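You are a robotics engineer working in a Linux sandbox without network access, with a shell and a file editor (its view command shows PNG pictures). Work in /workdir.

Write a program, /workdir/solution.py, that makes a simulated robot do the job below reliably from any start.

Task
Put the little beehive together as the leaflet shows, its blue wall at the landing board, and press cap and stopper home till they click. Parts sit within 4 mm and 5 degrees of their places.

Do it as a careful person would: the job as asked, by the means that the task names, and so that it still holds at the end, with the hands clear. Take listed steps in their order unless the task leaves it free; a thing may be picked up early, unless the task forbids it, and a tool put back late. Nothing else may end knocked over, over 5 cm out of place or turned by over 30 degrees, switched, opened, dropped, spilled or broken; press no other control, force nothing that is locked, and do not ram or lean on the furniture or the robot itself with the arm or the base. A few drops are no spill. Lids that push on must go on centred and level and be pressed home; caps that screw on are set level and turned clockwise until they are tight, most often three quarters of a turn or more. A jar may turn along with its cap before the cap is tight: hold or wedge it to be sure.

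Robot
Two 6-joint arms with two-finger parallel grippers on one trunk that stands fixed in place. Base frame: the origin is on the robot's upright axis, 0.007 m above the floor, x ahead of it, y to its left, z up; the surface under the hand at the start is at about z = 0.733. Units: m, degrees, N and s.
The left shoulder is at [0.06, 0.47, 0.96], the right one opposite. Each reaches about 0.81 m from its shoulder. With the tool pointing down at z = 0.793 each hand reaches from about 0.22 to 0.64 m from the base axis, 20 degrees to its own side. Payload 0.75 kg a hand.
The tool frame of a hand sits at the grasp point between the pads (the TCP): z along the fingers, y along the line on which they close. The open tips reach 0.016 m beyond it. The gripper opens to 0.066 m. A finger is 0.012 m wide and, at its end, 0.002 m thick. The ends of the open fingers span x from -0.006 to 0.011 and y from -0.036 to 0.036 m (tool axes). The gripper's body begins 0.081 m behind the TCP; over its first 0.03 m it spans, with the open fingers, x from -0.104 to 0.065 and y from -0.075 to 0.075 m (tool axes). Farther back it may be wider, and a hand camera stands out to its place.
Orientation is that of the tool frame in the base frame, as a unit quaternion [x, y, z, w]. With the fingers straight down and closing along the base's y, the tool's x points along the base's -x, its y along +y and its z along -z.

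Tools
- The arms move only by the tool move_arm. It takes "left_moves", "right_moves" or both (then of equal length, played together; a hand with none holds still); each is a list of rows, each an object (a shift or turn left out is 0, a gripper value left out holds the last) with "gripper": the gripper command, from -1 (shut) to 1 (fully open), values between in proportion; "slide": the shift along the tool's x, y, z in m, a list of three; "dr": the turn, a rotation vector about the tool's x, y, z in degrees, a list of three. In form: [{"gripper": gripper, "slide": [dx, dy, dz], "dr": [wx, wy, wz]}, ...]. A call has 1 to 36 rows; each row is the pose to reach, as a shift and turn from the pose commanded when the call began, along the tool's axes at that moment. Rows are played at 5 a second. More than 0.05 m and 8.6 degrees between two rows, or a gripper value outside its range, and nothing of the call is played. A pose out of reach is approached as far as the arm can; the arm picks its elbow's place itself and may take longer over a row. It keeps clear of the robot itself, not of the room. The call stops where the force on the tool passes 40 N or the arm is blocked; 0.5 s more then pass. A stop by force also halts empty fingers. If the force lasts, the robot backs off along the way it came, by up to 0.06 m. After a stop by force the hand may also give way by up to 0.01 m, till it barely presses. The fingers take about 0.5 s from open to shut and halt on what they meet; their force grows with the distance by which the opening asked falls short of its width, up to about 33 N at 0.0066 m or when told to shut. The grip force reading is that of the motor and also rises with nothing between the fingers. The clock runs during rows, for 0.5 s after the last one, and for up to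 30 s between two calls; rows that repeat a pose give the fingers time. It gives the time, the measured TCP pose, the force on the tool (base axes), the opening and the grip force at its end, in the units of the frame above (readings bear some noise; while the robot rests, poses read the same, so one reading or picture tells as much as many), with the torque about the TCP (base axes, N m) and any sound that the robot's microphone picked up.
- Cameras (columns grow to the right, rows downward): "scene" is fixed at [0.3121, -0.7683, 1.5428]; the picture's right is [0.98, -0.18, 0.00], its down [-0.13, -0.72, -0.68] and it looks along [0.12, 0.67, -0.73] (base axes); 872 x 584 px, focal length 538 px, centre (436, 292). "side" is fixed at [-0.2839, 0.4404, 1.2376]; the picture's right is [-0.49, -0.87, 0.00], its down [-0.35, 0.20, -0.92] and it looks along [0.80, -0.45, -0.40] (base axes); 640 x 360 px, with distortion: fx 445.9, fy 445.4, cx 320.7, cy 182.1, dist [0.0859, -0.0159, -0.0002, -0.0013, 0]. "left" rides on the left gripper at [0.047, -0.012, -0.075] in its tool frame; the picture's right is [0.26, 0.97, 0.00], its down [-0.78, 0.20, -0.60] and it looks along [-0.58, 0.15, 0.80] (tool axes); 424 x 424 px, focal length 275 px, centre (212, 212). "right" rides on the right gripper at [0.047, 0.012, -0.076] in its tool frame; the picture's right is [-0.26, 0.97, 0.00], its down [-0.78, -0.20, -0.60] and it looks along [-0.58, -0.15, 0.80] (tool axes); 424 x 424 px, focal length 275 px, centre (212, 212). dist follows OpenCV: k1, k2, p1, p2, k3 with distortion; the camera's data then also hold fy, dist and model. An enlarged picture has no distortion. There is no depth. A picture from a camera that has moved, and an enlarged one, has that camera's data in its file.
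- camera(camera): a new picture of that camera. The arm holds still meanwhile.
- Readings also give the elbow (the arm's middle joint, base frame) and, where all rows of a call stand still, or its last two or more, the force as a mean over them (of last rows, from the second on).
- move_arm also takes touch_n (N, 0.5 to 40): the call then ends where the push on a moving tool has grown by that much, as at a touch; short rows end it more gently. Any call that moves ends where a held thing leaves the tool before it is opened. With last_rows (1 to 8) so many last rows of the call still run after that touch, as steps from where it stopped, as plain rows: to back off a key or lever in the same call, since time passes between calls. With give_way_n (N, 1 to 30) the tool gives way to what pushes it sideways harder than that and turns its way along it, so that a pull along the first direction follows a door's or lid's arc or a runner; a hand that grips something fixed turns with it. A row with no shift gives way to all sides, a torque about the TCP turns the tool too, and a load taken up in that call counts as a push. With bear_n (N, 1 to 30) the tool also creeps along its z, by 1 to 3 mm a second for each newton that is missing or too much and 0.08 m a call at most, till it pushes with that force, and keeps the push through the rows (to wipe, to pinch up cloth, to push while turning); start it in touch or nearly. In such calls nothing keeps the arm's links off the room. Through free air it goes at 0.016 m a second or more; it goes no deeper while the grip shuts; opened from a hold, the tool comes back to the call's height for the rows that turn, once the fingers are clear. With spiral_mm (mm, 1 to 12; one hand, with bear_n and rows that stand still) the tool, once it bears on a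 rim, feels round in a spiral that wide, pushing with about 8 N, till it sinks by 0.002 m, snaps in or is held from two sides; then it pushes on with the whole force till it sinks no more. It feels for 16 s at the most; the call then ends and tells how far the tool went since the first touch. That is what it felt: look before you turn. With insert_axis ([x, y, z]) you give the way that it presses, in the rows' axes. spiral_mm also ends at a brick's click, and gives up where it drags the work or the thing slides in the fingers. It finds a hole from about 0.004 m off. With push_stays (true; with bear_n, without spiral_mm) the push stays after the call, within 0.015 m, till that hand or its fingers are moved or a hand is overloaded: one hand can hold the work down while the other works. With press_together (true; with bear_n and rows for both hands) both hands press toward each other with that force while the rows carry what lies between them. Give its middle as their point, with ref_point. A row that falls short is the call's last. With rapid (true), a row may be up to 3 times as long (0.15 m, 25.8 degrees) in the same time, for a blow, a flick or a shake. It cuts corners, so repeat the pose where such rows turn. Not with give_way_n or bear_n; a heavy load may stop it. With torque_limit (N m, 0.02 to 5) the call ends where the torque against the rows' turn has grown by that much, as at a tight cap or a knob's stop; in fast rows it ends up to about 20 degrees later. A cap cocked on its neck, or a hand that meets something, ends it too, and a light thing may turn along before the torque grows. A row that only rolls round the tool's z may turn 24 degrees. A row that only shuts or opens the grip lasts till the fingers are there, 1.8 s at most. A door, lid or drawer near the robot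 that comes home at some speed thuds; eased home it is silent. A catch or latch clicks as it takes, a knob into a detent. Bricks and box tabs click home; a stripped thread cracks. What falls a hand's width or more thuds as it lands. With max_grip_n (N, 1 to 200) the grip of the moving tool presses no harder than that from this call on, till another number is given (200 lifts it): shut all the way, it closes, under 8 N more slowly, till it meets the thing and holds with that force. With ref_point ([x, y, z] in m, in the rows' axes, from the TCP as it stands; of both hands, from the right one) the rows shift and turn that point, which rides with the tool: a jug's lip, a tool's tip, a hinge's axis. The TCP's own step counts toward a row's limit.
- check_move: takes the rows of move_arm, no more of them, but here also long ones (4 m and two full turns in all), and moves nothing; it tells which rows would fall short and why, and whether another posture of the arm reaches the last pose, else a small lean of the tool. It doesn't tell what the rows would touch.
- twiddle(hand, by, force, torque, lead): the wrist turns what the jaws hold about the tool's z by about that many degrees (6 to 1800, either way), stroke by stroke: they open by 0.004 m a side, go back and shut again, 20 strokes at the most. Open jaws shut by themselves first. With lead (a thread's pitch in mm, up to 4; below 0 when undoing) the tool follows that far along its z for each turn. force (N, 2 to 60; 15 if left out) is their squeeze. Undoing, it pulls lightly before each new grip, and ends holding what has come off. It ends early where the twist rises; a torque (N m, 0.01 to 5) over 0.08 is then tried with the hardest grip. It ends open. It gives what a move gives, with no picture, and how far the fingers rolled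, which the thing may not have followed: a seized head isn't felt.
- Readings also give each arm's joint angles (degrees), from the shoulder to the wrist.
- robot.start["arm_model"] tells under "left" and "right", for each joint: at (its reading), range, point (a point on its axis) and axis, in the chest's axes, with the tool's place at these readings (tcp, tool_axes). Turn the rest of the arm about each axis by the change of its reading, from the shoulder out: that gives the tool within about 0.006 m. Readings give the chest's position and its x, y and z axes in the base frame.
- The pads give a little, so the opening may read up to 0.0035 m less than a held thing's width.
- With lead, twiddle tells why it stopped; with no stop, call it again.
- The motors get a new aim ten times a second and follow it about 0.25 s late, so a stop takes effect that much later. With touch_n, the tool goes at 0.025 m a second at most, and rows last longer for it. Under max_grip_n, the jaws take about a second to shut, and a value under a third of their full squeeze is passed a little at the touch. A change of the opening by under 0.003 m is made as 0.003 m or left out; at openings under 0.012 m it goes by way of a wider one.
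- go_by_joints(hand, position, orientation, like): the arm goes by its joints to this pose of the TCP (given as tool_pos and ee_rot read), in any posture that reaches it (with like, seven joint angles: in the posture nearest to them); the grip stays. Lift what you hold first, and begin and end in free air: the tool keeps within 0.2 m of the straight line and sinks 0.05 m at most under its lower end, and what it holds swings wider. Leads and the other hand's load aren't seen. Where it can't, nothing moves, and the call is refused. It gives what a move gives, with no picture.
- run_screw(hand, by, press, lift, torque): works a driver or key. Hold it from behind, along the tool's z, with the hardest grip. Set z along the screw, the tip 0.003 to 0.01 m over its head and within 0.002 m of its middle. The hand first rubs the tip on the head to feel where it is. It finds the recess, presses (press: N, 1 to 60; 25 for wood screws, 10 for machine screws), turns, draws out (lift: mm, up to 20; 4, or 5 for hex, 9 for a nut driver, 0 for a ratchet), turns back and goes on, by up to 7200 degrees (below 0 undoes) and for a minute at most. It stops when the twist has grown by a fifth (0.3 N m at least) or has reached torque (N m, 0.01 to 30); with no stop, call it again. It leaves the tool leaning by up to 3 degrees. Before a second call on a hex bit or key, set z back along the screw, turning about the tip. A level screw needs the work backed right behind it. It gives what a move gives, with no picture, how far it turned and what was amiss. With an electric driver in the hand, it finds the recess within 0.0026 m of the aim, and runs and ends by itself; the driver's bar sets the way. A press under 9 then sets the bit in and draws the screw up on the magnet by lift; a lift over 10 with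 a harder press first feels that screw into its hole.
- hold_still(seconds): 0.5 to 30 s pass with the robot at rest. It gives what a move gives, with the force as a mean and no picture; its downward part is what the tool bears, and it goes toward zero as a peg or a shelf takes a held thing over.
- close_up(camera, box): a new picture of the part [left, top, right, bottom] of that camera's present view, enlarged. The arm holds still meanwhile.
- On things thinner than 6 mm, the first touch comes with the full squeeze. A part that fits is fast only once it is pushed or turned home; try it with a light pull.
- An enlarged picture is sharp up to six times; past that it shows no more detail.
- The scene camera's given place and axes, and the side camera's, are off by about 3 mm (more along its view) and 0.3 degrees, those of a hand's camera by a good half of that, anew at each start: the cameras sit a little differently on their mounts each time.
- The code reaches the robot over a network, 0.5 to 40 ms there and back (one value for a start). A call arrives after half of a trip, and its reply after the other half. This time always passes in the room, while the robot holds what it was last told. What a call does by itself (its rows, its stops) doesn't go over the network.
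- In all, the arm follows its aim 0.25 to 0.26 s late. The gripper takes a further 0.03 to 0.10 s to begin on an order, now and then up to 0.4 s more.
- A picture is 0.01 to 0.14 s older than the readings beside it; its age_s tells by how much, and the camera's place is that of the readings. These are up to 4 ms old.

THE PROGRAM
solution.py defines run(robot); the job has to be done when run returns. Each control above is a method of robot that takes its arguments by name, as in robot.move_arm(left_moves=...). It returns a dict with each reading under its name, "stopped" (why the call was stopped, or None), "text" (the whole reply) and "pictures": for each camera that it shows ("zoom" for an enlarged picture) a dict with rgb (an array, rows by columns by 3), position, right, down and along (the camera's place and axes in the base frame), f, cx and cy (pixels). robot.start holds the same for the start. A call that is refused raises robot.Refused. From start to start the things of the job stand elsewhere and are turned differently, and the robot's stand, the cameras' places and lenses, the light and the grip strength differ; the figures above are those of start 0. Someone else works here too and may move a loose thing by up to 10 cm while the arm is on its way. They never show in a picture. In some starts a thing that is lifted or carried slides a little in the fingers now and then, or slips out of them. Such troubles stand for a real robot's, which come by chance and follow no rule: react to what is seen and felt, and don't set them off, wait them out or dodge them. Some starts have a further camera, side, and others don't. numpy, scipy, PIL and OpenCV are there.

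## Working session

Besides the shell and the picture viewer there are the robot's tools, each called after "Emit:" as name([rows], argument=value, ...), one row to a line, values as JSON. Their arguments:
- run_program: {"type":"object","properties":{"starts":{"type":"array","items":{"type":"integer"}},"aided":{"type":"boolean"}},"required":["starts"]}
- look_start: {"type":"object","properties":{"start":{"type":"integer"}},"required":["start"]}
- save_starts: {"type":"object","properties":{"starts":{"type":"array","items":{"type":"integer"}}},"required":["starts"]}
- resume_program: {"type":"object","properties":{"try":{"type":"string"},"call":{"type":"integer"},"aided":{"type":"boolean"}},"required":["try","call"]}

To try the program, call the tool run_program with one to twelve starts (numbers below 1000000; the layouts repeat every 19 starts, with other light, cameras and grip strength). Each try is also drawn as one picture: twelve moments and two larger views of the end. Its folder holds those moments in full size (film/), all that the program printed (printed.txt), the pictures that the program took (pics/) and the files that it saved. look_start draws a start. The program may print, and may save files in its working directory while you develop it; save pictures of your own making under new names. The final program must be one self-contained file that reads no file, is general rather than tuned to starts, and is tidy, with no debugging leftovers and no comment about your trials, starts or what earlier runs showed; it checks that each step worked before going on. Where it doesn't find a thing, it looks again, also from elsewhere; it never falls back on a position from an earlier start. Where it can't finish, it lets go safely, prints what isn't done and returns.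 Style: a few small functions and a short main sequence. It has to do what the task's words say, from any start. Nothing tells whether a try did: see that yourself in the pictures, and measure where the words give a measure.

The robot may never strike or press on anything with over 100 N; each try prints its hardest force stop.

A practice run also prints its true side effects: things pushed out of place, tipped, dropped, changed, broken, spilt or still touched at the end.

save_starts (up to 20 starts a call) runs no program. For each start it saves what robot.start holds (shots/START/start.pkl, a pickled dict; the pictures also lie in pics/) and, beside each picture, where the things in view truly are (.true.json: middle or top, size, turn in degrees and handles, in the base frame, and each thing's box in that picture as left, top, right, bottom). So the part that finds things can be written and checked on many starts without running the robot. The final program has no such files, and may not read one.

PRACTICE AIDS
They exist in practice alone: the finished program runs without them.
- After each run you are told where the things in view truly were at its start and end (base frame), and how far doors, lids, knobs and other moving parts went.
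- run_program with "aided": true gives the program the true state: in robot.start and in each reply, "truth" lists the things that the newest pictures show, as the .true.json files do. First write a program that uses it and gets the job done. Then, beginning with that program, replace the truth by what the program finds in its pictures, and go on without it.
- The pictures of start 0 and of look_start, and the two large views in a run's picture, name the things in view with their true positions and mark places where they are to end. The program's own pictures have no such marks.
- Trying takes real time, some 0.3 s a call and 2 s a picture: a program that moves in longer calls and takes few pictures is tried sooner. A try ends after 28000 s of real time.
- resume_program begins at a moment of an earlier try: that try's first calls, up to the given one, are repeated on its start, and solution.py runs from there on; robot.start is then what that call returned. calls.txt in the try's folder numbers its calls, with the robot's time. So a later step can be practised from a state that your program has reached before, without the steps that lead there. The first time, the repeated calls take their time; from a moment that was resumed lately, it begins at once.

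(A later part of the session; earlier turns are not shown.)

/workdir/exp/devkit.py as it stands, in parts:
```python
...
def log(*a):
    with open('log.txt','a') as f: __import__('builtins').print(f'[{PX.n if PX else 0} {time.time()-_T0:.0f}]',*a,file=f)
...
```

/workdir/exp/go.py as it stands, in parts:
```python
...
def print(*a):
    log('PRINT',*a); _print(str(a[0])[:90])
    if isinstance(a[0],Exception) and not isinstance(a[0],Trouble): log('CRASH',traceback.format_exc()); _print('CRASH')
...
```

```bash
cd /workdir && cat src/f_bench.py
```

```text
# ---------------------------------------------------------------- what stands where

PEDESTALS = [box((-40, 162), (400 * s, 540 * s), (835, 885), "robot") for s in (-1, 1)]
TRUNK = Body("trunk", Shape([box((-220, 183), 625, (768, 835), "robot"), *PEDESTALS]), np.eye(4))
TABLE = Shape([box((0, 1200), 1200, (-150, 0), "mat")])

CELL = 4 * MM
GROUND = np.moveaxis(np.mgrid[0:300, -250:250, 0:1][..., 0], 0, -1) * CELL


def cells(points):
    """The rows and columns of points on the map of the table."""
    index = np.rint((points[..., :2] - GROUND[0, 0, :2]) / CELL).astype(np.int32)
    return tuple(np.moveaxis(np.clip(index, 0, np.array(GROUND.shape[:2], np.int32) - 1), -1, 0))


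def footprint(shape, poses):
    """A map of what the shape covers at any of these poses."""
    covered = np.zeros(GROUND.shape[:2], np.uint8)
    for T in poses:
        cv2.fillConvexPoly(covered, cv2.convexHull(np.column_stack(cells(apply(T, shape.corners))[::-1])), 1)
    return covered > 0


def distances(covered):
    """A map of the distance to the covered cells in millimetres, negative within them."""
    away = lambda area: cv2.distanceTransform(np.uint8(~area), cv2.DIST_L2, 5).clip(0, 999) * CELL / MM
    return away(covered) - away(~covered)


def outline(shape, T):
    """Points of a shape's frame, as balls of no size, round what it covers of the table in this attitude."""
    points = apply(T, shape.corners)
    corners = points[cv2.convexHull(np.float32(points[:, :2]), returnPoints=False)[:, 0]]
    sides = [np.linspace(a, b, int(np.linalg.norm(b - a) / (15 * MM)) + 2)[1:] for a, b in zip(corners, np.roll(corners, 1, 0))]
    return np.float32(np.pad(apply(inv(T), np.vstack(sides)), ((0, 0), (0, 1))))


def pooled(supports):
    shares, counts = np.transpose(list(supports))
    return shares @ counts / max(counts.sum(), 1), counts.sum()


def astray(support):
    """Whether pictures that should show a body fail to."""
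    share, count = support
    return count > 30 and share < np.interp(count, (30, 200), (0.09, 0.19))


def racked(body):
    """Whether this is a wall in its rack, where it may lean either way."""
    return isinstance(body.base, Body) and body.base.name == "wall rack"


def leaning(wall, degrees):
    """The pose of a wall that leans so far in its pocket of the rack."""
    seat = min((wall.base.T @ T for _, T in STOCK["wall rack"]), key=lambda T: apart(T, wall.T)[0])
    return seat @ shift(z=7) @ turn("x", degrees) @ shift(z=-7)


def lean_of(wall):
    return rotvec((inv(leaning(wall, 0)) @ wall.T)[:3, :3])[0] / DEG


class Bench:
    """The robot, its cameras and all that is known of the things on the table."""

    def __init__(self, robot):
        self.robot, self.side = robot, "scene"
        self.arms = [Arm(robot, "left"), Arm(robot, "right")]
        self.lens = View(robot.start["pictures"]["scene"])
        self.table, self.level_doubt = Body("table", TABLE, shift(z=740)), 7
        self.bodies, self.lost, self.random = [], [], np.random.default_rng(0)
        self.urgency = 1  # how much it is worth to draw things nearer
        self.wary = True  # whether to stop for a thing that shows poorly
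        self.mat, self.rim = np.zeros(GROUND.shape[:2], bool), np.zeros((1, 2), np.int32)
        self.beyond = distances(~self.mat)

    def named(self, name):
        return [body for body in self.bodies if body.name == name]

    @property
    def floor(self):
        if not self.named("floor"):
            raise Trouble("the hive's floor is not to be seen")
        return self.named("floor")[0]

    def other(self, arm):
        return self.arms[arm is self.arms[0]]

    def resting(self, *left_out):
        return [body for body in self.bodies if body.base not in self.arms and body not in left_out]

    def loose(self):
        """The parts that lie by themselves on the table."""
        return [body for body in self.bodies if not body.base and body.name not in STANDS]

    def obstacles(self, *left_out):
        return [TRUNK, self.table, *self.resting(*left_out)]

    def group(self, base):
        return [base, *(body for body in self.bodies if body.base is base)]

    def lose(self, body):
        """Forgets where a body is, with all that it bears."""
        body.base, body.fallen = None, body.name not in STANDS
        self.lost.append(self.group(body))
        self.bodies = [other for other in self.bodies if other not in self.lost[-1]]

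    def shoot(self, owner, points=None):
        """A new picture by an arm's camera or by the fixed one, enlarged to the points if any are given."""
        lens = owner.lens
        if points is None:
            reply = self.robot.camera(camera=owner.side)
        else:
            pixels = np.clip(lens.project(points)[0], 0, lens.size)
            half = lens.size / 2 * np.clip(((np.ptp(pixels, axis=0) + 30) / lens.size).max(), 0.17, 0.95)
            middle = np.clip((pixels.min(0) + pixels.max(0)) / 2, half, lens.size - half)
            reply = self.robot.close_up(camera=owner.side, box=[int(round(v)) for v in (*(middle - half), *(middle + half))])
        for arm in self.arms:
            arm.listen(reply)
        return View(reply["pictures"][owner.side if points is None else "zoom"], lens, self.limbs())

    def leeway(self, body, scale=1.0):
        """The play of a body on what bears it."""
        if body.base in self.arms:
            hand = body.base.T
            return Play([body], spread((2, 0.7, 2), (3, 3, 1), hand) * scale, apply(hand, PINCH * MM))
        if body.base:
            lean = 0.7 if body.base.name == "floor" else 2
            return Play([body], spread(0.7, (lean, lean, 0.7)) * scale, body.T[:3, 3])
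        if body.T[2, 2] < 0.99:
            return Play([body], spread((2, 2, 1), 2) * scale, body.middle)
        return Play(self.group(body), spread((1.2, 1.2, 0.4 / np.sqrt(scale)), (0, 0, 0.06 / body.shape.radius)) * scale)

    def limbs(self):
        return [TRUNK, *(limb for arm in self.arms for limb in arm.bodies())]

    def glance(self, owner):
        """A wide view, its camera set right by the known things in it."""
        view = self.shoot(owner)
        if owner is not self:
            play = owner.play([view, *self.group(owner)[1:]])
            fit([view], self.resting(), [play], self.group(owner)[1:], (70, 36, 14, 6))
            owner.learn(play)
        return view

    def chart(self, view):
        """Notes where a view shows the bare mat."""
        pixels, depth = view.project(GROUND + self.table.T[:3, 3])
        bare = (view.paints(pixels)[..., 0] > 0.3) & view.shows(pixels) & (depth > 0.1)
        self.mat |= cv2.medianBlur(np.uint8(bare), 7) > 0
        patches = cv2.findContours(np.uint8(self.mat), cv2.RETR_EXTERNAL, cv2.CHAIN_APPROX_SIMPLE)[0]
        self.rim = cv2.convexHull(max(patches, key=cv2.contourArea, default=self.rim))
        corners = np.vstack([self.rim[:, 0], np.column_stack(cells(TRUNK.corners)[::-1])])
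        self.beyond = distances(cv2.fillConvexPoly(np.zeros_like(self.mat, np.uint8), cv2.convexHull(corners), 1) > 0)

    def overhang(self, balls):
        """How far each set of balls sticks out beyond the table and the trunk, where the room's walls may be."""
        return (self.beyond[cells(balls)] * MM + balls[..., 3]).max(-1, initial=0)

    def mat_room(self):
        """A map of the distance to where the table ends, or to where something stands that is no part of the job."""
        reach = cv2.getStructuringElement(cv2.MORPH_ELLIPSE, (35, 35))
        return distances(cv2.morphologyEx(np.uint8(self.mat), cv2.MORPH_CLOSE, reach) == 0)

    def on_table(self, point):
        in_trunk = (np.abs(point) < TRUNK.shape.high - 35 * MM)[:2].all()
        return cv2.pointPolygonTest(self.rim, np.float32(cells(point)[::-1]), True) * CELL > -35 * MM and not in_trunk

    def cameras_on(self, points):
        """The cameras that have a free sight of some of these points."""
        points = np.vstack([points, (points + points.mean(0)) / 2, points.mean(0)])
        for owner in (*self.arms, self):
            pixels, depth = owner.lens.project(points)
            if (owner.lens.shows(pixels) & (depth < trace(owner.lens, pixels, self.limbs())[0])).mean() > 0.15:
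                yield owner

    def refit(self, views, shown, guesses, scale, seats=()):
        """Fits some bodies as one, from each guessed pose of the first and snugly in each seat; gives the best fit's merit and play."""
        part, hidden, found = shown[0], [body for body in self.bodies if body not in shown], []
        for T, leeway, favour in [*((T, scale, 1) for T in guesses), *((T, 0.7, 1.08) for T in seats)]:
            move(self.group(part), T)
            play = self.leeway(part, leeway)
            share, count = pooled(fit(views, shown, [play], hidden, (int(40 * leeway), int(min(20 * leeway + 10, 30)), 12)).values())
            found.append((favour * share * count / (count + 20) - 0.08 * min(apart(T, guesses[0])[1] / 80, 1) ** 2, part.T, play))
        merit, T, play = max(found, key=first)
        move(self.group(part), T)
        return merit, play

    def refit_lean(self, views, wall, *guesses):
        self.refit(views, [wall], [*guesses, *(leaning(wall, degrees) for degrees in (-8, 0, 8))], 1)

    def refit_rack(self, views, group, guesses, scale, _):
        """Fits the wall rack by its base first, and again as a whole; in between, each wall finds its own lean."""
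        before, found = [body.T for body in group], []
        for shown in (group[:1], group):
            self.refit(views, shown, guesses, 2.3 * scale)
            for wall in group[1:]:
                self.refit_lean(views, wall)
                wall.T = leaning(wall, lean_of(wall))
            found.append((*self.refit(views, group, [group[0].T], 2.3 * scale), [body.T for body in group]))
            arrange(group, before)
        merit, play, poses = max(found, key=first)
        arrange(group, poses)
        return merit, play

    def look(self, part, points=None, scale=1.0, guesses=(), seats=()):
        """Sets hands and bodies right by new pictures, enlarged on the part or the points; gives their support."""
        points = part.corners if points is None else points
        hidden = lambda shown: [body for body in self.bodies if body not in shown]
        views, plays, still = [], {}, self.resting()
        for owner in self.cameras_on(points):
            new = [self.shoot(owner, points)]
            if owner is self:
                plays[owner] = Play(new, spread(2, 0.15), points.mean(0))
            else:
                new = [self.shoot(owner)] + new if owner.moved else new
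                plays[owner] = owner.play(new + self.group(owner)[1:])
            fit(new[:1], still, [plays[owner]], hidden(still), (16, 6))
            views += new
        if not views:
            return {body: (0.0, 0) for body in self.bodies}
        grounds = [self.leeway(body) for body in still if not body.base and body is not part]
        firm = [body for body in still if not racked(body)]
        fit(views, firm, grounds, hidden(firm), (8,), 9)
        refit = self.refit_rack if part.name == "wall rack" and scale > 2 else self.refit
        own = refit(views, self.group(part), guesses or [part.T], scale, seats)[1]
        support = fit(views, self.bodies, [own, *plays.values(), *grounds], limits=(8,))
        for wall in filter(racked, still):
            if support[wall][0] < 0.28 and support[wall][1] > 60:
                self.refit_lean(views, wall, *[wall.T] * (wall is part))
        support = fit(views, self.bodies, [own, *plays.values(), *grounds], limits=(5,))
        for arm in self.arms:
            if arm in plays:
                arm.learn(plays[arm])
            if arm.held:
                arm.hold = inv(arm.held.T) @ arm.T
        return {body: pooled(map(support.get, self.group(body))) for body in support}
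```

```bash
cd /workdir && grep -vE "settle" runs/064_start190/log.txt | awk '/FILL 8/{f=1} f' | cut -c1-190 | head -75
```

```text
[1094 1274] SNAP FILL 8 frame call 1094 clock 930.1
[1095 1275] look frame 0.65/249 moved [-0.2  0.4  0.1  0.4  0.  -0. ] 1 views all 0.61 cpu 0.2
[1096 1279] PINCH left frame lean 0 at [ 0. 40. 74.] z [-0.  -0.7 -0.7] y [ 1.  0. -0.] 19.0 q [-21.5  47.8  71.2 -21.2 101.  152.8]
[1102 1285] look frame 0.59/550 moved [-0.5 -0.  -0.1 -0.1 -0.1  0.1] left [ 1.3 -0.2 -0.5 -0.1 -0.2  0. ] 5 views all 0.55 cpu 0.5
[1107 1288] look frame 0.57/549 moved [-0.1 -0.1 -0.  -0.   0.  -0. ] 4 views all 0.55 cpu 0.4
[1110 1291] SEIZE left gap 18.0
[1115 1294] look frame rack 0.48/862 moved [ 0.1  0.   0.1  0.   0.  -0.1] 4 views all 0.48 cpu 0.5
[1118 1296] look frame 0.43/644 moved [-0.2 -0.2  0.2  0.2  0.1  0.1] 3 views all 0.48 cpu 0.4
[1119 1303] PINCH right frame lean 0 at [  0. -20.  74.] z [ 0.  0. -1.] y [1. 0. 0.] 19.0 q [38.3 38.6 58.9 26.5 71.  88. ]
[1126 1314] look frame 0.58/680 moved [ 0.2 -0.2 -0.4  0.4 -0.  -0.4] 5 views all 0.51 cpu 0.6
[1131 1317] look frame 0.58/543 moved [-0.1  0.1  0.2  0.1  0.1 -0. ] 4 views all 0.50 cpu 0.4
[1137 1323] SEIZE right gap 18.0
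[1140 1327] SET_IN right frame at [ -0.  -23.1  72.7] z [ 0. -0. -1.] y [ 1. -0.  0.]
[1147 1339] look frame 0.43/762 moved [-1.1 -0.  -0.2 -0.1  0.5 -0. ] 5 views all 0.44 cpu 0.7
[1153 1346] look frame 0.22/331 moved [-1.  -1.6  0.4 -1.3  0.7 -0.3] 4 views all 0.37 cpu 0.7
[1170 1372] look frame 0.11/328 moved [ 0.4 -0.6  0.5  0.1 -1.2 -0.8] 4 views all 0.36 cpu 0.7
[1173 1376] look frame 0.16/137 moved [ 1.1 11.4  4.   8.3 -1.5 -0.4] 3 views all 0.40 cpu 1.1
[1173 1376] PRINT the frame has shifted in the fingers
[1173 1376] RECOVER
[1179 1389] look frame 0.11/324 moved [ 0.4  7.3  0.6  4.3 -0.6 -1.3] 4 views all 0.13 cpu 1.3
[1182 1391] look frame 0.11/466 moved [-4.2  1.7  1.4 -0.8  0.4 -0.8] 3 views all 0.12 cpu 0.5
[1185 1394] look frame 0.11/307 moved [ 19.9  -0.7  -5.2   2.3 -12.5   1.5] 3 views all 0.14 cpu 1.1
[1185 1394] PRINT the frame has shifted in the fingers
[1185 1394] RECOVER
[1191 1401] look frame 0.11/357 moved [-39.   12.1   4.8   7.9  29.6  -0.3] 4 views all 0.23 cpu 1.2
[1194 1404] look frame 0.09/616 moved [0.5 0.1 0.8 0.7 0.2 0.5] 3 views all 0.18 cpu 0.4
[1197 1406] look frame 0.10/292 moved [ 11.5   0.8  -0.8  -3.7 -14.   -2.4] 3 views all 0.23 cpu 1.1
[1197 1406] PRINT the frame has shifted in the fingers
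[1197 1406] RECOVER
[1203 1413] look frame 0.09/390 moved [-20.4  15.   12.3  11.9  17.6  -2.1] 4 views all 0.28 cpu 1.2
[1206 1415] look frame 0.08/482 moved [-0.5  1.2  2.   1.   0.2  0.1] 3 views all 0.20 cpu 0.4
[1209 1418] look frame 0.10/320 moved [-0.7 -0.2 -0.  -0.3  0.6 -0.1] 3 views all 0.29 cpu 1.1
[1212 1421] look frame 0.08/482 moved [ 0.3  0.9  0.   0.5 -0.1 -0.3] 3 views all 0.20 cpu 0.4
[1212 1421] PRINT the frame is not where it was
[1212 1421] RECOVER
[1218 1426] look frame 0.07/427 moved [-1.2  1.5  4.3  1.3  2.5 -0.7] 4 views all 0.29 cpu 1.2
[1221 1429] look frame 0.06/492 moved [-0.5  0.2 -1.1 -0.1  0.2 -0.2] 3 views all 0.20 cpu 0.4
[1224 1431] look frame 0.08/340 moved [ 0.9  0.5  1.4  0.5 -1.   0.1] 3 views all 0.31 cpu 1.1
[1227 1434] look frame 0.07/570 moved [ 18.4   1.    1.7   0.3 -14.3  -1.1] 3 views all 0.20 cpu 0.4
[1227 1434] PRINT the frame is not where it was
[1227 1434] RECOVER
[1233 1438] look frame 0.08/510 moved [-14.    5.4   5.4   4.1  13.3  -2.6] 4 views all 0.30 cpu 1.3
[1236 1441] look frame 0.08/509 moved [ 0.1  0.   0.6 -1.  -0.8  0. ] 3 views all 0.19 cpu 0.4
[1239 1444] look frame 0.09/358 moved [-0.9  1.4  0.5  0.7  0.7 -1. ] 3 views all 0.31 cpu 1.1
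[1242 1447] look frame 0.08/368 moved [ 2.9  6.7 15.4  5.4 14.8 -6.1] 3 views all 0.19 cpu 0.5
[1242 1447] PRINT the frame is not where it was
[1242 1447] RECOVER
[1248 1452] look frame 0.10/326 moved [ 8.1  2.9 17.1  3.3  9.7 -2.8] 4 views all 0.30 cpu 1.2
[1251 1455] look frame 0.09/277 moved [ 1.  -1.1 -0.  -0.1 -0.4  0.9] 3 views all 0.22 cpu 0.4
[1254 1458] look frame 0.10/220 moved [ 0.3 -0.2 -0.4 -0.3 -0.2  0.1] 3 views all 0.33 cpu 1.1
[1257 1461] look frame 0.10/290 moved [ 1.3 -1.5 -6.1 -0.1 -0.2  0.2] 3 views all 0.22 cpu 0.4
[1257 1461] PRINT the frame is not where it was
[1257 1461] RECOVER
[1263 1467] look frame 0.07/457 moved [  8.6  -0.3   2.6  -3.  -16.2   3.3] 4 views all 0.30 cpu 1.3
[1266 1470] look frame 0.07/506 moved [ 1.4 -1.8 -6.5 -1.8 -7.7  1.5] 3 views all 0.20 cpu 0.4
[1269 1472] look frame 0.10/427 moved [  8.9 -16.6 -20.8 -18.9 -33.5  20.9] 3 views all 0.37 cpu 1.1
[1269 1472] PRINT the frame has shifted in the fingers
[1269 1472] RECOVER
[1275 1478] look frame 0.14/611 moved [ 10.   -8.3   8.8 -16.4  -3.7   3.3] 4 views all 0.32 cpu 1.4
[1278 1481] look frame 0.16/673 moved [ 1.4 -0.6  0.5 -0.8 -0.8 -1.2] 3 views all 0.25 cpu 0.4
[1281 1484] look frame 0.19/464 moved [ 1.7 -0.  -1.  -1.4 -1.2 -2. ] 3 views all 0.37 cpu 1.3
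[1284 1486] look frame 0.18/662 moved [-0.4  0.2 -0.2 -0.1 -0.1  0.1] 3 views all 0.26 cpu 0.4
[1288 1497] look floor 0.13/1178 moved [-0.   0.3  0.   0.   0.   0.1] 2 views all 0.26 cpu 0.4
[1290 1499] look floor 0.43/2993 moved [-4.   8.8  1.2  0.   0.   6.8] 2 views all 0.42 cpu 1.0
[1290 1499] SNAP FILL 8 frame call 1290 clock 1069.2
[1291 1506] PINCH left frame lean 0 at [-0. 39. 45.] z [-0. -1. -0.] y [ 1. -0. -0.] 15.8 q [-49.1  18.3  85.4  -0.2  34.5  28.4]
[1296 1510] look frame 0.15/481 moved [ 23.6  18.9  -6.    9.6 -23.1 -25.2] 4 views all 0.32 cpu 0.4
[1299 1513] look frame 0.14/279 moved [ 1.5 -3.7  0.4 -3.1 -0.4 -0.2] 3 views all 0.44 cpu 0.9
[1299 1513] PRINT the frame has shifted in the fingers
[1299 1513] RECOVER
[1305 1522] look frame 0.11/498 moved [-13.5   5.9  15.8  19.7  11.   10.8] left [ 0.5 -0.1  0.4 -0.2 -0.3  0.3] 4 views all 0.41 cpu 1.4
[1308 1525] look frame 0.08/540 moved [ 0.3 -1.5  2.3  3.1  1.   0.1] left [-0.1 -0.2  0.6 -0.4 -0.2  0. ] 3 views all 0.45 cpu 0.4
[1311 1527] look frame 0.11/328 moved [-3.3 -0.7 12.1  4.5  2.1 -0.4] 3 views all 0.44 cpu 1.1
[1311 1527] PRINT the frame has shifted in the fingers
[1311 1527] RECOVER
```

View /workdir/runs/064_start190/film.png

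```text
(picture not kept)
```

```bash
cd /workdir && grep -E "^\[11[4-7][0-9] " runs/064_start190/log.txt | cut -c1-220; cat lk.py; python3 lk.py 064_start190 1147:1234 1153:0123 1170:0123
```

```text
[1140 1327] SET_IN right frame at [ -0.  -23.1  72.7] z [ 0. -0. -1.] y [ 1. -0.  0.]
[1147 1339] look frame 0.43/762 moved [-1.1 -0.  -0.2 -0.1  0.5 -0. ] 5 views all 0.44 cpu 0.7
[1148 1340] settle right 1 calls miss 0.48 [-0.5 -0.6  0.1  0.   0.1  0.3]
[1153 1346] look frame 0.22/331 moved [-1.  -1.6  0.4 -1.3  0.7 -0.3] 4 views all 0.37 cpu 0.7
[1165 1366] settle right 12 calls miss 29.48 [ 12.5 -14.7   4.4   0.1  -0.8  -1.9]
[1170 1372] look frame 0.11/328 moved [ 0.4 -0.6  0.5  0.1 -1.2 -0.8] 4 views all 0.36 cpu 0.7
[1173 1376] look frame 0.16/137 moved [ 1.1 11.4  4.   8.3 -1.5 -0.4] 3 views all 0.40 cpu 1.1
[1173 1376] PRINT the frame has shifted in the fingers
[1173 1376] RECOVER
[1179 1389] look frame 0.11/324 moved [ 0.4  7.3  0.6  4.3 -0.6 -1.3] 4 views all 0.13 cpu 1.3
"""python3 lk.py RUNDIR [call numbers...] : overlays of looks"""
from dev import *
import os,types
def load(f):
    d=pickle.load(open(f,'rb')); V=[]
    for v in d['views']: V.append(View(dict(rgb=cv2.imdecode(v['rgb'],1),f=v['f'],cx=v['c'][0]+.5,cy=v['c'][1]+.5,right=0,down=0,along=0),types.SimpleNamespace(T=v['T'],cast=v.get('cast',0))))
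    B=[Body(n,SHAPES[n],T) for n,T,_ in d['bodies']]; R=[]; k=0
    for n,T in d['robot']:
        R.append(Body(n,FINGERS[(-1,1)[k%2]] if n=='finger' else PALM if n=='palm' else LINK,T)); k+=n=='finger'
    return V,B,R,d
if __name__=='__main__':
    ims=[]
    for a in sys.argv[2:]:
        n,_,which=a.partition(':')
        V,B,R,d=load(f'{glob.glob("runs/"+sys.argv[1])[0]}/look{int(n):04d}.pkl')
        for k,v in enumerate(V):
            if which and str(k) not in which: continue
            im=overlay(v,B,R,spacing=4)
            if im.shape[1]>500: im=cv2.resize(im[:,144:728],(424,424),interpolation=cv2.INTER_AREA)
            ims.append(im)
    if os.path.exists('v/a.jpg'): os.remove('v/a.jpg')
    mont(ims,'v/a.jpg',3 if len(ims)>4 else 2,float(os.environ.get('K',1)))
```

View /workdir/v/a.jpg

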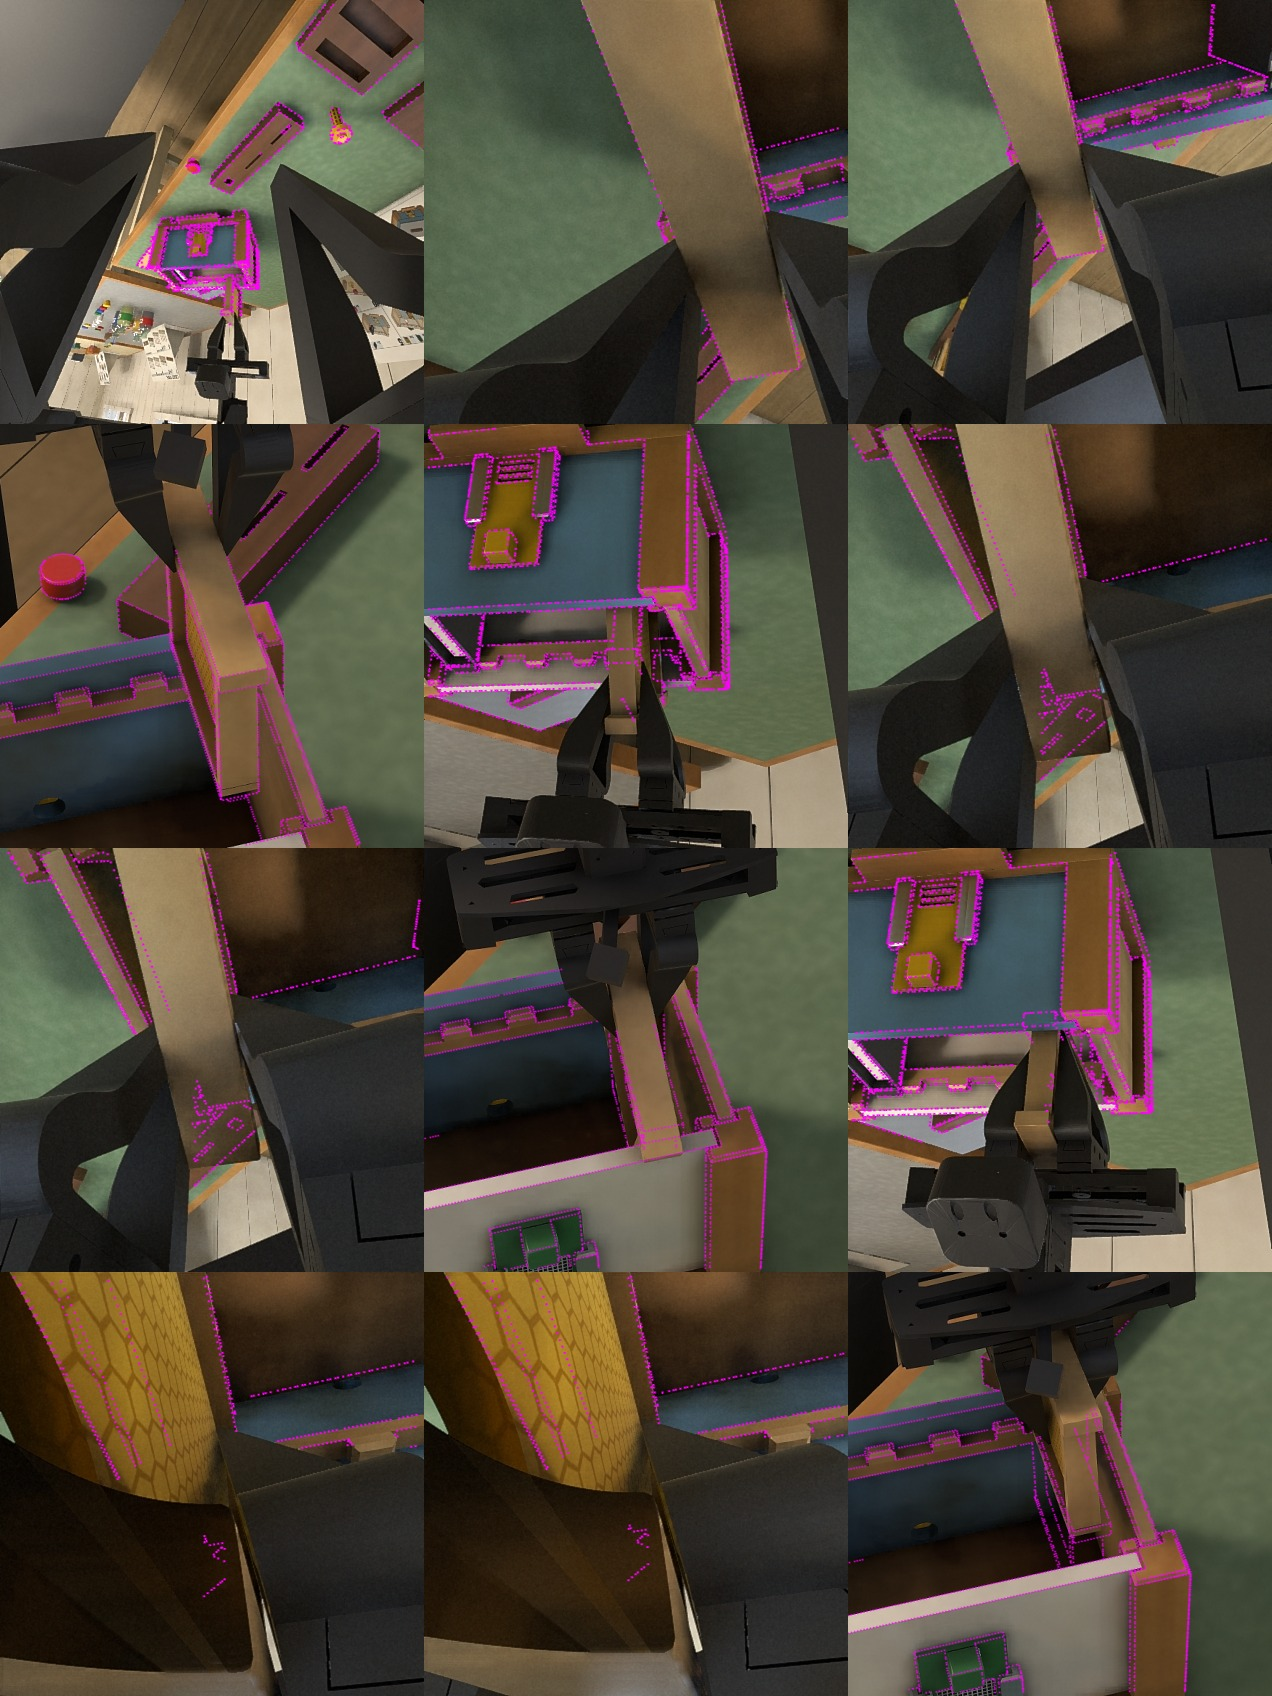

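```bash
cd /workdir && sed -n 1,98p src/b_parts.py | cut -c1-200
```

```text
# ---------------------------------------------------------------- the parts (millimetres)

COLOURS = {  # brightness against the mat, log(red / green), log(blue / green), and their spreads
    "mat": (0.0, -0.10, -0.27, 0.5, 0.06, 0.08), "oak": (-0.1, 0.36, -0.54, 0.4, 0.08, 0.17),
    "pine": (0.3, 0.25, -0.42, 0.4, 0.07, 0.13), "blue": (-0.1, -0.23, 0.07, 0.4, 0.14, 0.11),
    "white": (0.4, 0.08, -0.13, 0.4, 0.07, 0.10), "brown": (-0.6, 0.32, -0.30, 0.35, 0.11, 0.12),
    "yellow": (0.0, 0.27, -1.15, 0.6, 0.14, 0.42), "green": (-0.1, -0.42, -0.42, 0.4, 0.18, 0.16),
    "red": (-0.3, 0.95, -0.18, 0.5, 0.40, 0.15), "pink": (0.1, 0.58, 0.11, 0.5, 0.20, 0.10),
    "zinc": (0.3, 0.03, -0.04, 0.45, 0.08, 0.12), "black": (-1.0, 0.09, -0.13, 0.5, 0.10, 0.19),
    "mesh": (-0.1, 0.08, -0.12, 0.8, 0.08, 0.10), "hole": (-0.9, 0.05, -0.35, 0.6, 0.16, 0.25),
    "bore": (-0.6, 0.62, 0.10, 0.5, 0.20, 0.10), "robot": (-0.7, 0.07, -0.10, 0.5, 0.08, 0.10),
}
PAINTS, HUES = list(COLOURS), np.float32(list(COLOURS.values()))
SIGNS = list(itertools.product((-1, 1), (-1, 1)))


def floor_shape():
    solids = [box(115, 77, (16, 30), "oak"), box(50, (-104, -77), (22, 30), "oak")]
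    solids += [box((80 * s, 110 * s), 77, (0, 16), "oak") for s in (-1, 1)]
    post = (((92.9, 115), (54.9, 77)), ((87, 115), (68.2, 77)), ((106.2, 115), (49, 77)), ((87, 95.8), (49, 57.8)))
    solids += [box(np.multiply(x, sx), np.multiply(y, sy), (30, 135), "oak", 1.5) for sx, sy in SIGNS for x, y in post]
    return Shape(solids)


def long_wall_shape(paint):
    """The notched ledge is on the +y side, the rails for a slide on the -y side."""
    solids = [box(92.5, 5, (0, 105), paint), box(86, (5, 13), (78.3, 86.8), "pine")]
    solids += [box((max(x - 7.5, -86), min(x + 7.5, 86)), (5, 13), (86.8, 93.6), "pine", 2)
               for x in 35 * (np.arange(6) - 2.5)]
    for s in (-1, 1):
        solids += [box((22.4 * s, 28.4 * s), (-13, -5), (1.1, 48.5), "zinc"),
                   box((17 * s, 28.4 * s), (-13, -9), (1.1, 48.5), "zinc")]
    return Shape(solids)


def frame_shape():
    bars = [box(7.9, (40 * s, 46 * s), (0, 76.4), "pine") for s in (-1, 1)]
    return Shape([box(9.5, 56.5, (76.4, 85), "pine"), box(7.9, 46, (0, 6), "pine"), box(1.5, 40, (6, 76.4), "yellow"), *bars])


def feeder_shape():
    solids = [box(12, 46, (0, 3), "black")]
    for s in (-1, 1):
        solids += [box((9.5 * s, 12 * s), 46, (0, 85), "black"), box(12, (43 * s, 46 * s), (0, 85), "black"),
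                   box(9.4, (46 * s, 56.5 * s), (76.4, 85), "black")]
    return Shape(solids)


def wall_rack_shape():
    """Only the nearest pocket is hollow, for a finger to go in."""
    wood = ((105.2, (-82.4, 65)), (105.2, (-103.4, -94)), ((55.3, 105.2), (-94, -82.4)), ((-105.2, -55.3), (-94, -82.4)))
    pockets = ((55.3, (-52.1, -40.5)), (93.3, 5.8), (29.2, (-13.8, 0)), (93.3, (44.3, 55.9)), (29.2, (36.3, 50)))
    return Shape([*(box(x, y, (0, 20), "brown") for x, y in wood), *(box(x, y, (19, 20.02), "hole") for x, y in pockets)])


def slide_shape(paint, *openings):
    return Shape([box(22, (-3, 0), (0, 80), paint), box(7.5, (-17.6, -3), (64, 79.7), paint),
                  *(box(x, (-3.02, 0.02), z, look) for x, z, look in openings)])


SHAPES = {
    "floor": floor_shape(),
    "blue wall": long_wall_shape("blue"),
    "white wall": long_wall_shape("white"),
    "end wall": Shape([plate(54.5, 5, 105, "pine", 1.5)]),
    "yellow slide": slide_shape("yellow", *((12, (z, z + 4), "hole") for z in (4, 10, 16))),
    "green slide": slide_shape("green", (15, (11, 47), "mesh")),
    "feeder": feeder_shape(),
    "slab": Shape([plate(7.6, 39, 76, "white", 2)]),
    "frame": frame_shape(),
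    "crown board": Shape([box(95, 48, (0, 4.7), "pine"), box(86, 57, (0, 4.7), "pine"),
                          box((13.2, 26.6), 25.7, (4.7, 22.7), "brown", 1),
                          disc(7, (4, 4.72), "mat", -17.5), disc(9.1, (4, 4.72), "mat", 70)]),
    "cage": Shape([disc(6.4, (0, 51.5), "yellow", taper=1.3), disc(13.1, (51.5, 62.3), "yellow"), disc(5.9, (62.3, 70), "yellow")]),
    "stopper": Shape([disc(8.8, (0, 4.7), "red", taper=1.1), disc(12.5, (4.7, 17.2), "red", bevel=1)]),
    "cap": Shape([disc(10.6, (0, 14), "pink", bevel=1), disc(6.6, (-0.02, 1), "bore")]),
    "roof": Shape([box(126, 88, (44.5, 47.5), "zinc"), box(123.3, 85.4, (0, 44.5), "blue"),
                   box(39.5, 7.6, (47.5, 67.3), "brown", 1)]),
    "wall rack": wall_rack_shape(),
    "holder": Shape([box(100, 24.5, (0, 25.5), "brown"), box((62.5, 77.5), 7.5, (20, 25.52), "hole"),
                     *(box((x - 23, x + 23), (3.2, 7.8), (20, 25.52), "hole") for x in (-68, 2))]),
    "frame rack": Shape([box((-244.3, 18), 58, (0, 20), "brown")]),
}
STANDS = ("floor", "wall rack", "frame rack", "holder")
HIVE = Shape([box(115, 82, (0, 135), "oak")])
STOCK = {
    "wall rack": [("white wall", shift(0, 50.1, 6)), ("blue wall", shift(0, 0, 6)),
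                  ("end wall", shift(0, -46.3, 6)), ("end wall", shift(0, -88.2, 6))],
    "frame rack": [("slab", shift(0, 0, 6)), *(("frame", shift(-93.1 - 44.1 * k, 0, 6)) for k in range(4))],
}
SLOTS = {  # where else parts may be stowed
    "frame rack": [("feeder", shift(-46, 0, 6))],
    "holder": [*(("cage", shift(x, 0, 6)) for x in (-70, 70)),
               *((name, shift(x, 0, 6) @ turn("z", yaw) @ shift(y=7))
                 for name in ("yellow slide", "green slide") for x in (-68, 0, 68) for yaw in (0, 180))],
}
LONG_WALL_PINCHES = [("y", 10, grid((-70, -35, 0, 35, 70), 0, 95) + grid((-78, 78), 0, (20, 60)))]
SLIDE_PINCHES = [("x", 15, grid(0, (-9, -12.5), 70)), ("x", 44, grid(0, -5.5, (45, 68)) + grid(0, -2.5, 74) + grid(0, -1.5, (12, 40))),
```

```bash
cd /workdir && cat > /tmp/s1.py <<'EOF'
import glob,re,collections,numpy as np
S=collections.defaultdict(list); M=[]
for f in glob.glob('runs/06[24]_start*/log.txt'):
    if '190' in f: continue
    held=None; last=None
    for l in open(f):
        m=re.search(r'PINCH \w+ ([a-z ]+) lean',l)
        if m: last=m[1]
        if 'SEIZE' in l: held=last
        if 'SEATED' in l or ' down ' in l or 'SET_ASIDE' in l or 'SNAP' in l: held=None
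        m=re.search(r'look ([a-z ]+) ([\d.]+)/(\d+) .* all ([\d.]+)',l)
        if m and m[1]==held and int(m[3])>30: S[held].append((float(m[2]),float(m[4])))
        m=re.search(r'settle \w+ (\d+) calls miss ([\d.]+) \[(.*)\]',l)
        if m: M.append((int(m[1]),float(m[2]),np.linalg.norm(np.array(m[3].split(),float)[:3]),f[5:17],l[:8]))
for k,v in S.items():
    v=np.array(v); print(k,len(v),np.percentile(v[:,0],[0,2,10,50]).round(2),np.percentile(v[:,0]/v[:,1],[0,2,10,50]).round(2))
print(np.bincount([m[0] for m in M])); print([m for m in M if m[1]>2.2])
EOF
python3 /tmp/s1.py
```

```text
roof 68 [0.37 0.38 0.39 0.44] [0.81 0.82 0.89 0.97]
yellow slide 137 [0.26 0.29 0.31 0.42] [0.71 0.71 0.77 0.93]
green slide 127 [0.35 0.39 0.43 0.49] [0.63 0.77 0.88 1.04]
cap 93 [0.33 0.35 0.38 0.47] [0.7  0.73 0.79 0.93]
white wall 86 [0.38 0.4  0.44 0.5 ] [0.71 0.82 0.9  1.02]
blue wall 85 [0.28 0.29 0.32 0.44] [0.62 0.67 0.71 0.93]
end wall 160 [0.38 0.43 0.47 0.53] [0.81 0.9  0.96 1.07]
feeder 86 [0.38 0.39 0.42 0.48] [0.75 0.82 0.9  1.  ]
slab 72 [0.44 0.45 0.48 0.54] [0.85 0.92 0.97 1.13]
frame 336 [0.41 0.42 0.45 0.52] [0.83 0.9  0.96 1.11]
crown board 93 [0.26 0.33 0.39 0.45] [0.6  0.69 0.82 0.96]
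cage 77 [0.33 0.37 0.41 0.48] [0.77 0.84 0.88 1.  ]
stopper 86 [0.2  0.2  0.22 0.44] [0.5  0.55 0.58 0.93]
[648 230 108  77  83  15  11   7   8   8   3   2   2]
[(4, 3.26, np.float64(4.780167361086849), '062_start182', '[587 856'), (4, 3.45, np.float64(4.992995093127972), '062_start182', '[635 904'), (4, 2.41, np.float64(3.5327043465311387), '062_start182', '[1903 22'), (4, 3.5, np.float64(5.104899607240087), '062_start182', '[1935 22'), (4, 2.84, np.float64(4.120679555607303), '062_start179', '[268 314'), (4, 8.86, np.float64(12.95878080685062), '062_start179', '[855 969'), (4, 4.59, np.float64(6.768308503607086), '062_start179', '[882 990'), (4, 3.5, np.float64(5.236410984634419), '062_start184', '[361 390'), (4, 3.81, np.float64(5.764546816532936), '062_start184', '[922 995'), (4, 2.73, np.float64(4.120679555607302), '064_start186', '[211 275'), (4, 3.96, np.float64(5.787918451395113), '064_start186', '[1195 15'), (4, 2.33, np.float64(3.456877203488721), '064_start185', '[94 152]'), (4, 2.29, np.float64(3.4073450074801643), '064_start189', '[1445 16'), (4, 3.84, np.float64(5.739337940912697), '064_start188', '[165 221'), (4, 2.55, np.float64(3.726929030716845), '064_start188', '[377 463'), (4, 2.67, np.float64(3.9357337308308855), '064_start188', '[1276 14'), (4, 2.24, np.float64(2.9086079144497976), '062_start181', '[1181 13'), (4, 3.57, np.float64(5.253570214625479), '062_start178', '[205 218'), (4, 4.71, np.float64(6.870953354520754), '062_start178', '[1637 16'), (4, 4.21, np.float64(6.26418390534633), '062_start178', '[1660 17')]
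```

```bash
cd /workdir && sed -n 1,135p src/i_grasps.py | cut -c1-200; grep -n "class Body" -A22 src/a_geometry.py
```

```text
# ---------------------------------------------------------------- choosing grasps

LIFT, HOVER = 24, 12
HAND_OVER_COST = 3.0
CLOSING = {"x": [turn("z", 90)], "y": [np.eye(4)], "z": [turn("x", 90)], "round": [turn("z", a) for a in range(0, 180, 30)]}


class Grasps:
    """All the ways to pinch a shape: tool poses in its frame, with the widths between the fingers."""

    def __init__(self, name):
        options = [(shift(*point) @ axes, turn("y", tilt) @ turn("z", flip) @ shift(*-PINCH), width, price)
                   for pinches, price in ((PINCHES, 0), (SHALLOW_PINCHES, 4))
                   for axis, width, points in pinches.get(name, ()) for point in points for axes in CLOSING[axis]
                   for tilt in range(0, 360, 15) for flip in (0, 180)]
        at, tool, width, price = map(np.array, zip(*options))
        self.model = Body(name, SHAPES[name], np.eye(4))
        free = self.fits(at @ tool, width)
        self.at, self.tool, self.width, self.price = at[free], tool[free], width[free], price[free]
        self.T = self.at @ self.tool

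    def fits(self, tools, widths):
        return room(placed(tools, hand_balls(widths + 4)), [self.model]) > 0.4 * MM

    def askew(self, degrees):
        """The same grasps with the fingers leaning against the faces that they pinch."""
        tools = self.tool.copy()
        tools[:, 1, 3] -= 6 * MM * tools[:, 2, 2] * np.sin(degrees * DEG)
        return self.at @ turn("x", degrees) @ tools

    @functools.cache
    def spans(self, degrees):
        """The widths that leaning fingers have to get round; infinite where they would reach too deep."""
        spans = np.full(len(self.T), np.inf)
        for extra in range(15, -1, -3):
            spans = np.where(self.fits(self.askew(degrees), self.width + extra), self.width + extra, spans)
        return np.where((self.width > 0) | (degrees == 0), spans, np.inf)

    def beside(self, hold, width):
        """The cost of each grasp as a second one, while another hand has this hold."""
        coarse = np.r_[0, 1, 5, 8, 11, 13:22, 22, 23, 27, 30, 33, 35:len(hand_balls(0))]
        if not hasattr(self, "balls"):
            self.balls = placed(self.T, hand_balls(self.width + 12)[:, coarse]).astype(np.float32)
        gap = room_between(placed(hold, hand_balls(width + 12)[coarse]).astype(np.float32), self.balls) / MM
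        facing = np.maximum(-self.T[:, :3, 2] @ hold[:3, 2], 0)
        return np.where(gap > 6, (np.maximum(18 - gap, 0) / 9) ** 2 + 2 * facing ** 2 + self.price, np.inf)

    def slippage_cost(self, hold):
        """The cost of a hold for having crept away from the places that are good to pinch."""
        away = np.linalg.norm(self.at[:, :3, 3] - apply(hold, PINCH * MM), axis=1).min() / MM
        return min(0.5 * max(away - 3, 0) ** 2, 12)

    def pairs(self):
        return np.array([self.beside(T, width) for T, width in zip(self.T, self.width)])


grasps_of = functools.cache(Grasps)


def twist_cost(part, holds, tools):
    """How hard its weight twists a part between the fingers."""
    lever = (inv(holds) @ np.r_[part.shape.centre, 1])[..., :3] - PINCH * MM
    torque = np.cross(lever, tools[..., 2, :3]) * HEFT.get(part.name, 0.15)
    return ((torque / [0.12, 0.05, 0.12]) ** 2).sum(-1)


def miss_cost(part):
    """The cost of each grasp for being like one that has failed on this part."""
    holds = grasps_of(part.name).T
    return sum(5 * np.exp(-(((holds - miss) * [1.5, 1.5, 1.5, 40]) ** 2).sum((1, 2))) for miss in part.misses)


def nearness_cost(balls, bodies):
    """The cost of each set of balls for coming near the bodies."""
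    spare = room(balls * [1, 1, 1, 1.1], bodies, 8 * MM) / MM
    return np.where(spare > -1.5, ((8 - spare) / 4.5) ** 2, np.inf)


def tightness(bench, arm, part, tools, gaps, lifted=False):
    """The cost of stacks of tool poses (way point, grasp): for strain, and for coming near other things."""
    q = backward(arm.shoulder, tools)
    cost = strain(q).max(0) + np.where(np.ptp(q, axis=0).max(1) < 80 * DEG, 0, np.inf)
    k = np.nonzero(np.isfinite(cost))[0]
    if len(k):
        cost[k] += burden(arm.shoulder, q[:, k], lifted * HEFT.get(part.name, 0)).max(0)
        hands = hand_balls(gaps[k])
        balls = np.array([arm_balls(arm.shoulder, postures[k], hands) for postures in q])
        cost[k] += (nearness_cost(balls, bench.obstacles(part)) + np.interp(bench.overhang(balls), (0.02, 0.1), (0, 2))).max(0)
    return cost


def leans(part):
    """By how much the fingers may lean against the faces that they pinch, each with its cost."""
    if racked(part):  # a wall that is cocked in its pocket would lift the rack along
        return [(degrees, (degrees / 10) ** 2) for degrees in sorted(range(-21, 22, 3), key=abs) if abs(lean_of(part) + degrees) < 10.5]
    most = 35 if part.name in ("wall rack", "roof") else 10 if part.T[2, 2] > 0.99 else 25
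    return [(degrees, (degrees / 8) ** 2) for degrees in sorted(range(-most, most + 1, 5), key=abs)]


def pick_costs(bench, arm, part, lift=LIFT, options=None):
    """For each grasp the cost of taking the part with it, and by how much the fingers have to lean."""
    grasps = grasps_of(part.name)
    cost, lean = np.full(len(grasps.T), np.inf), np.zeros(len(grasps.T))
    for degrees, price in options or leans(part):
        k = np.nonzero((cost > price + 2) & (grasps.spans(degrees) < 60))[0]
        tools = part.T @ grasps.askew(degrees)[k]
        way = np.array([tools, tools @ shift(z=-20), tools @ shift(z=-50), shift(z=lift) @ tools])
        new = tightness(bench, arm, part, way, grasps.spans(degrees)[k] + 8, lift > 0) + price
        new += twist_cost(part, grasps.T[k], tools) * (lift > 0) + 0.5 * (1 + tools[:, 2, 2])
        lean[k], cost[k] = np.where(new < cost[k], degrees, lean[k]), np.minimum(new, cost[k])
    return cost + grasps.price + miss_cost(part), lean


def least_pick_cost(bench, part):
    return min(pick_costs(bench, arm, part)[0].min() for arm in bench.arms)


def face_arms(bench, part):
    """Takes a round part that is hard to get at as turned the way that suits its grasps best."""
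    if PINCHES[part.name][0][0] == "round" and not part.base and least_pick_cost(bench, part) > 3:
        found = []
        for part.T in [part.T @ turn("z", degrees) for degrees in range(0, 90, 6)]:
            found.append((least_pick_cost(bench, part), part.T))
        part.T = min(found, key=first)[1]


def slant_cost(part, holds, seat):
    """How ill these holds suit pushing the part straight down into its seat."""
    tools = seat @ holds
    aside = (tools @ np.r_[PINCH * MM, 1])[:, :2] - apply(seat, part.shape.middle)[:2]
    blind = ("slide" in part.name) & ((holds @ np.r_[LENS * MM, 1])[:, 1] > -20 * MM)  # the wall would hide the rails
    return 6 * (1 + tools[:, 2, 2]) + (aside ** 2).sum(1) / (25 * MM) ** 2 + twist_cost(part, holds, tools) + 7 * blind


165:class Body:
166-    """A shape at a pose in the base frame; its base is the body or the arm that bears it."""
167-
168-    def __init__(self, name, shape, T, base=None):
169-        self.name, self.shape, self.T, self.base = name, shape, T, base
170-        self.home, self.misses = None, []  # where it was before it was first handled, and the grasps that have failed on it
171-        self.fallen = False
172-
173-    @property
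174-    def middle(self):
175-        return apply(self.T, self.shape.middle)
176-
177-    @property
178-    def corners(self):
179-        return apply(self.T, self.shape.corners)
180-
181-
182-def arrange(bodies, poses):
183-    for body, T in zip(bodies, poses):
184-        body.T = T
185-
186-
187-def move(group, T):
```

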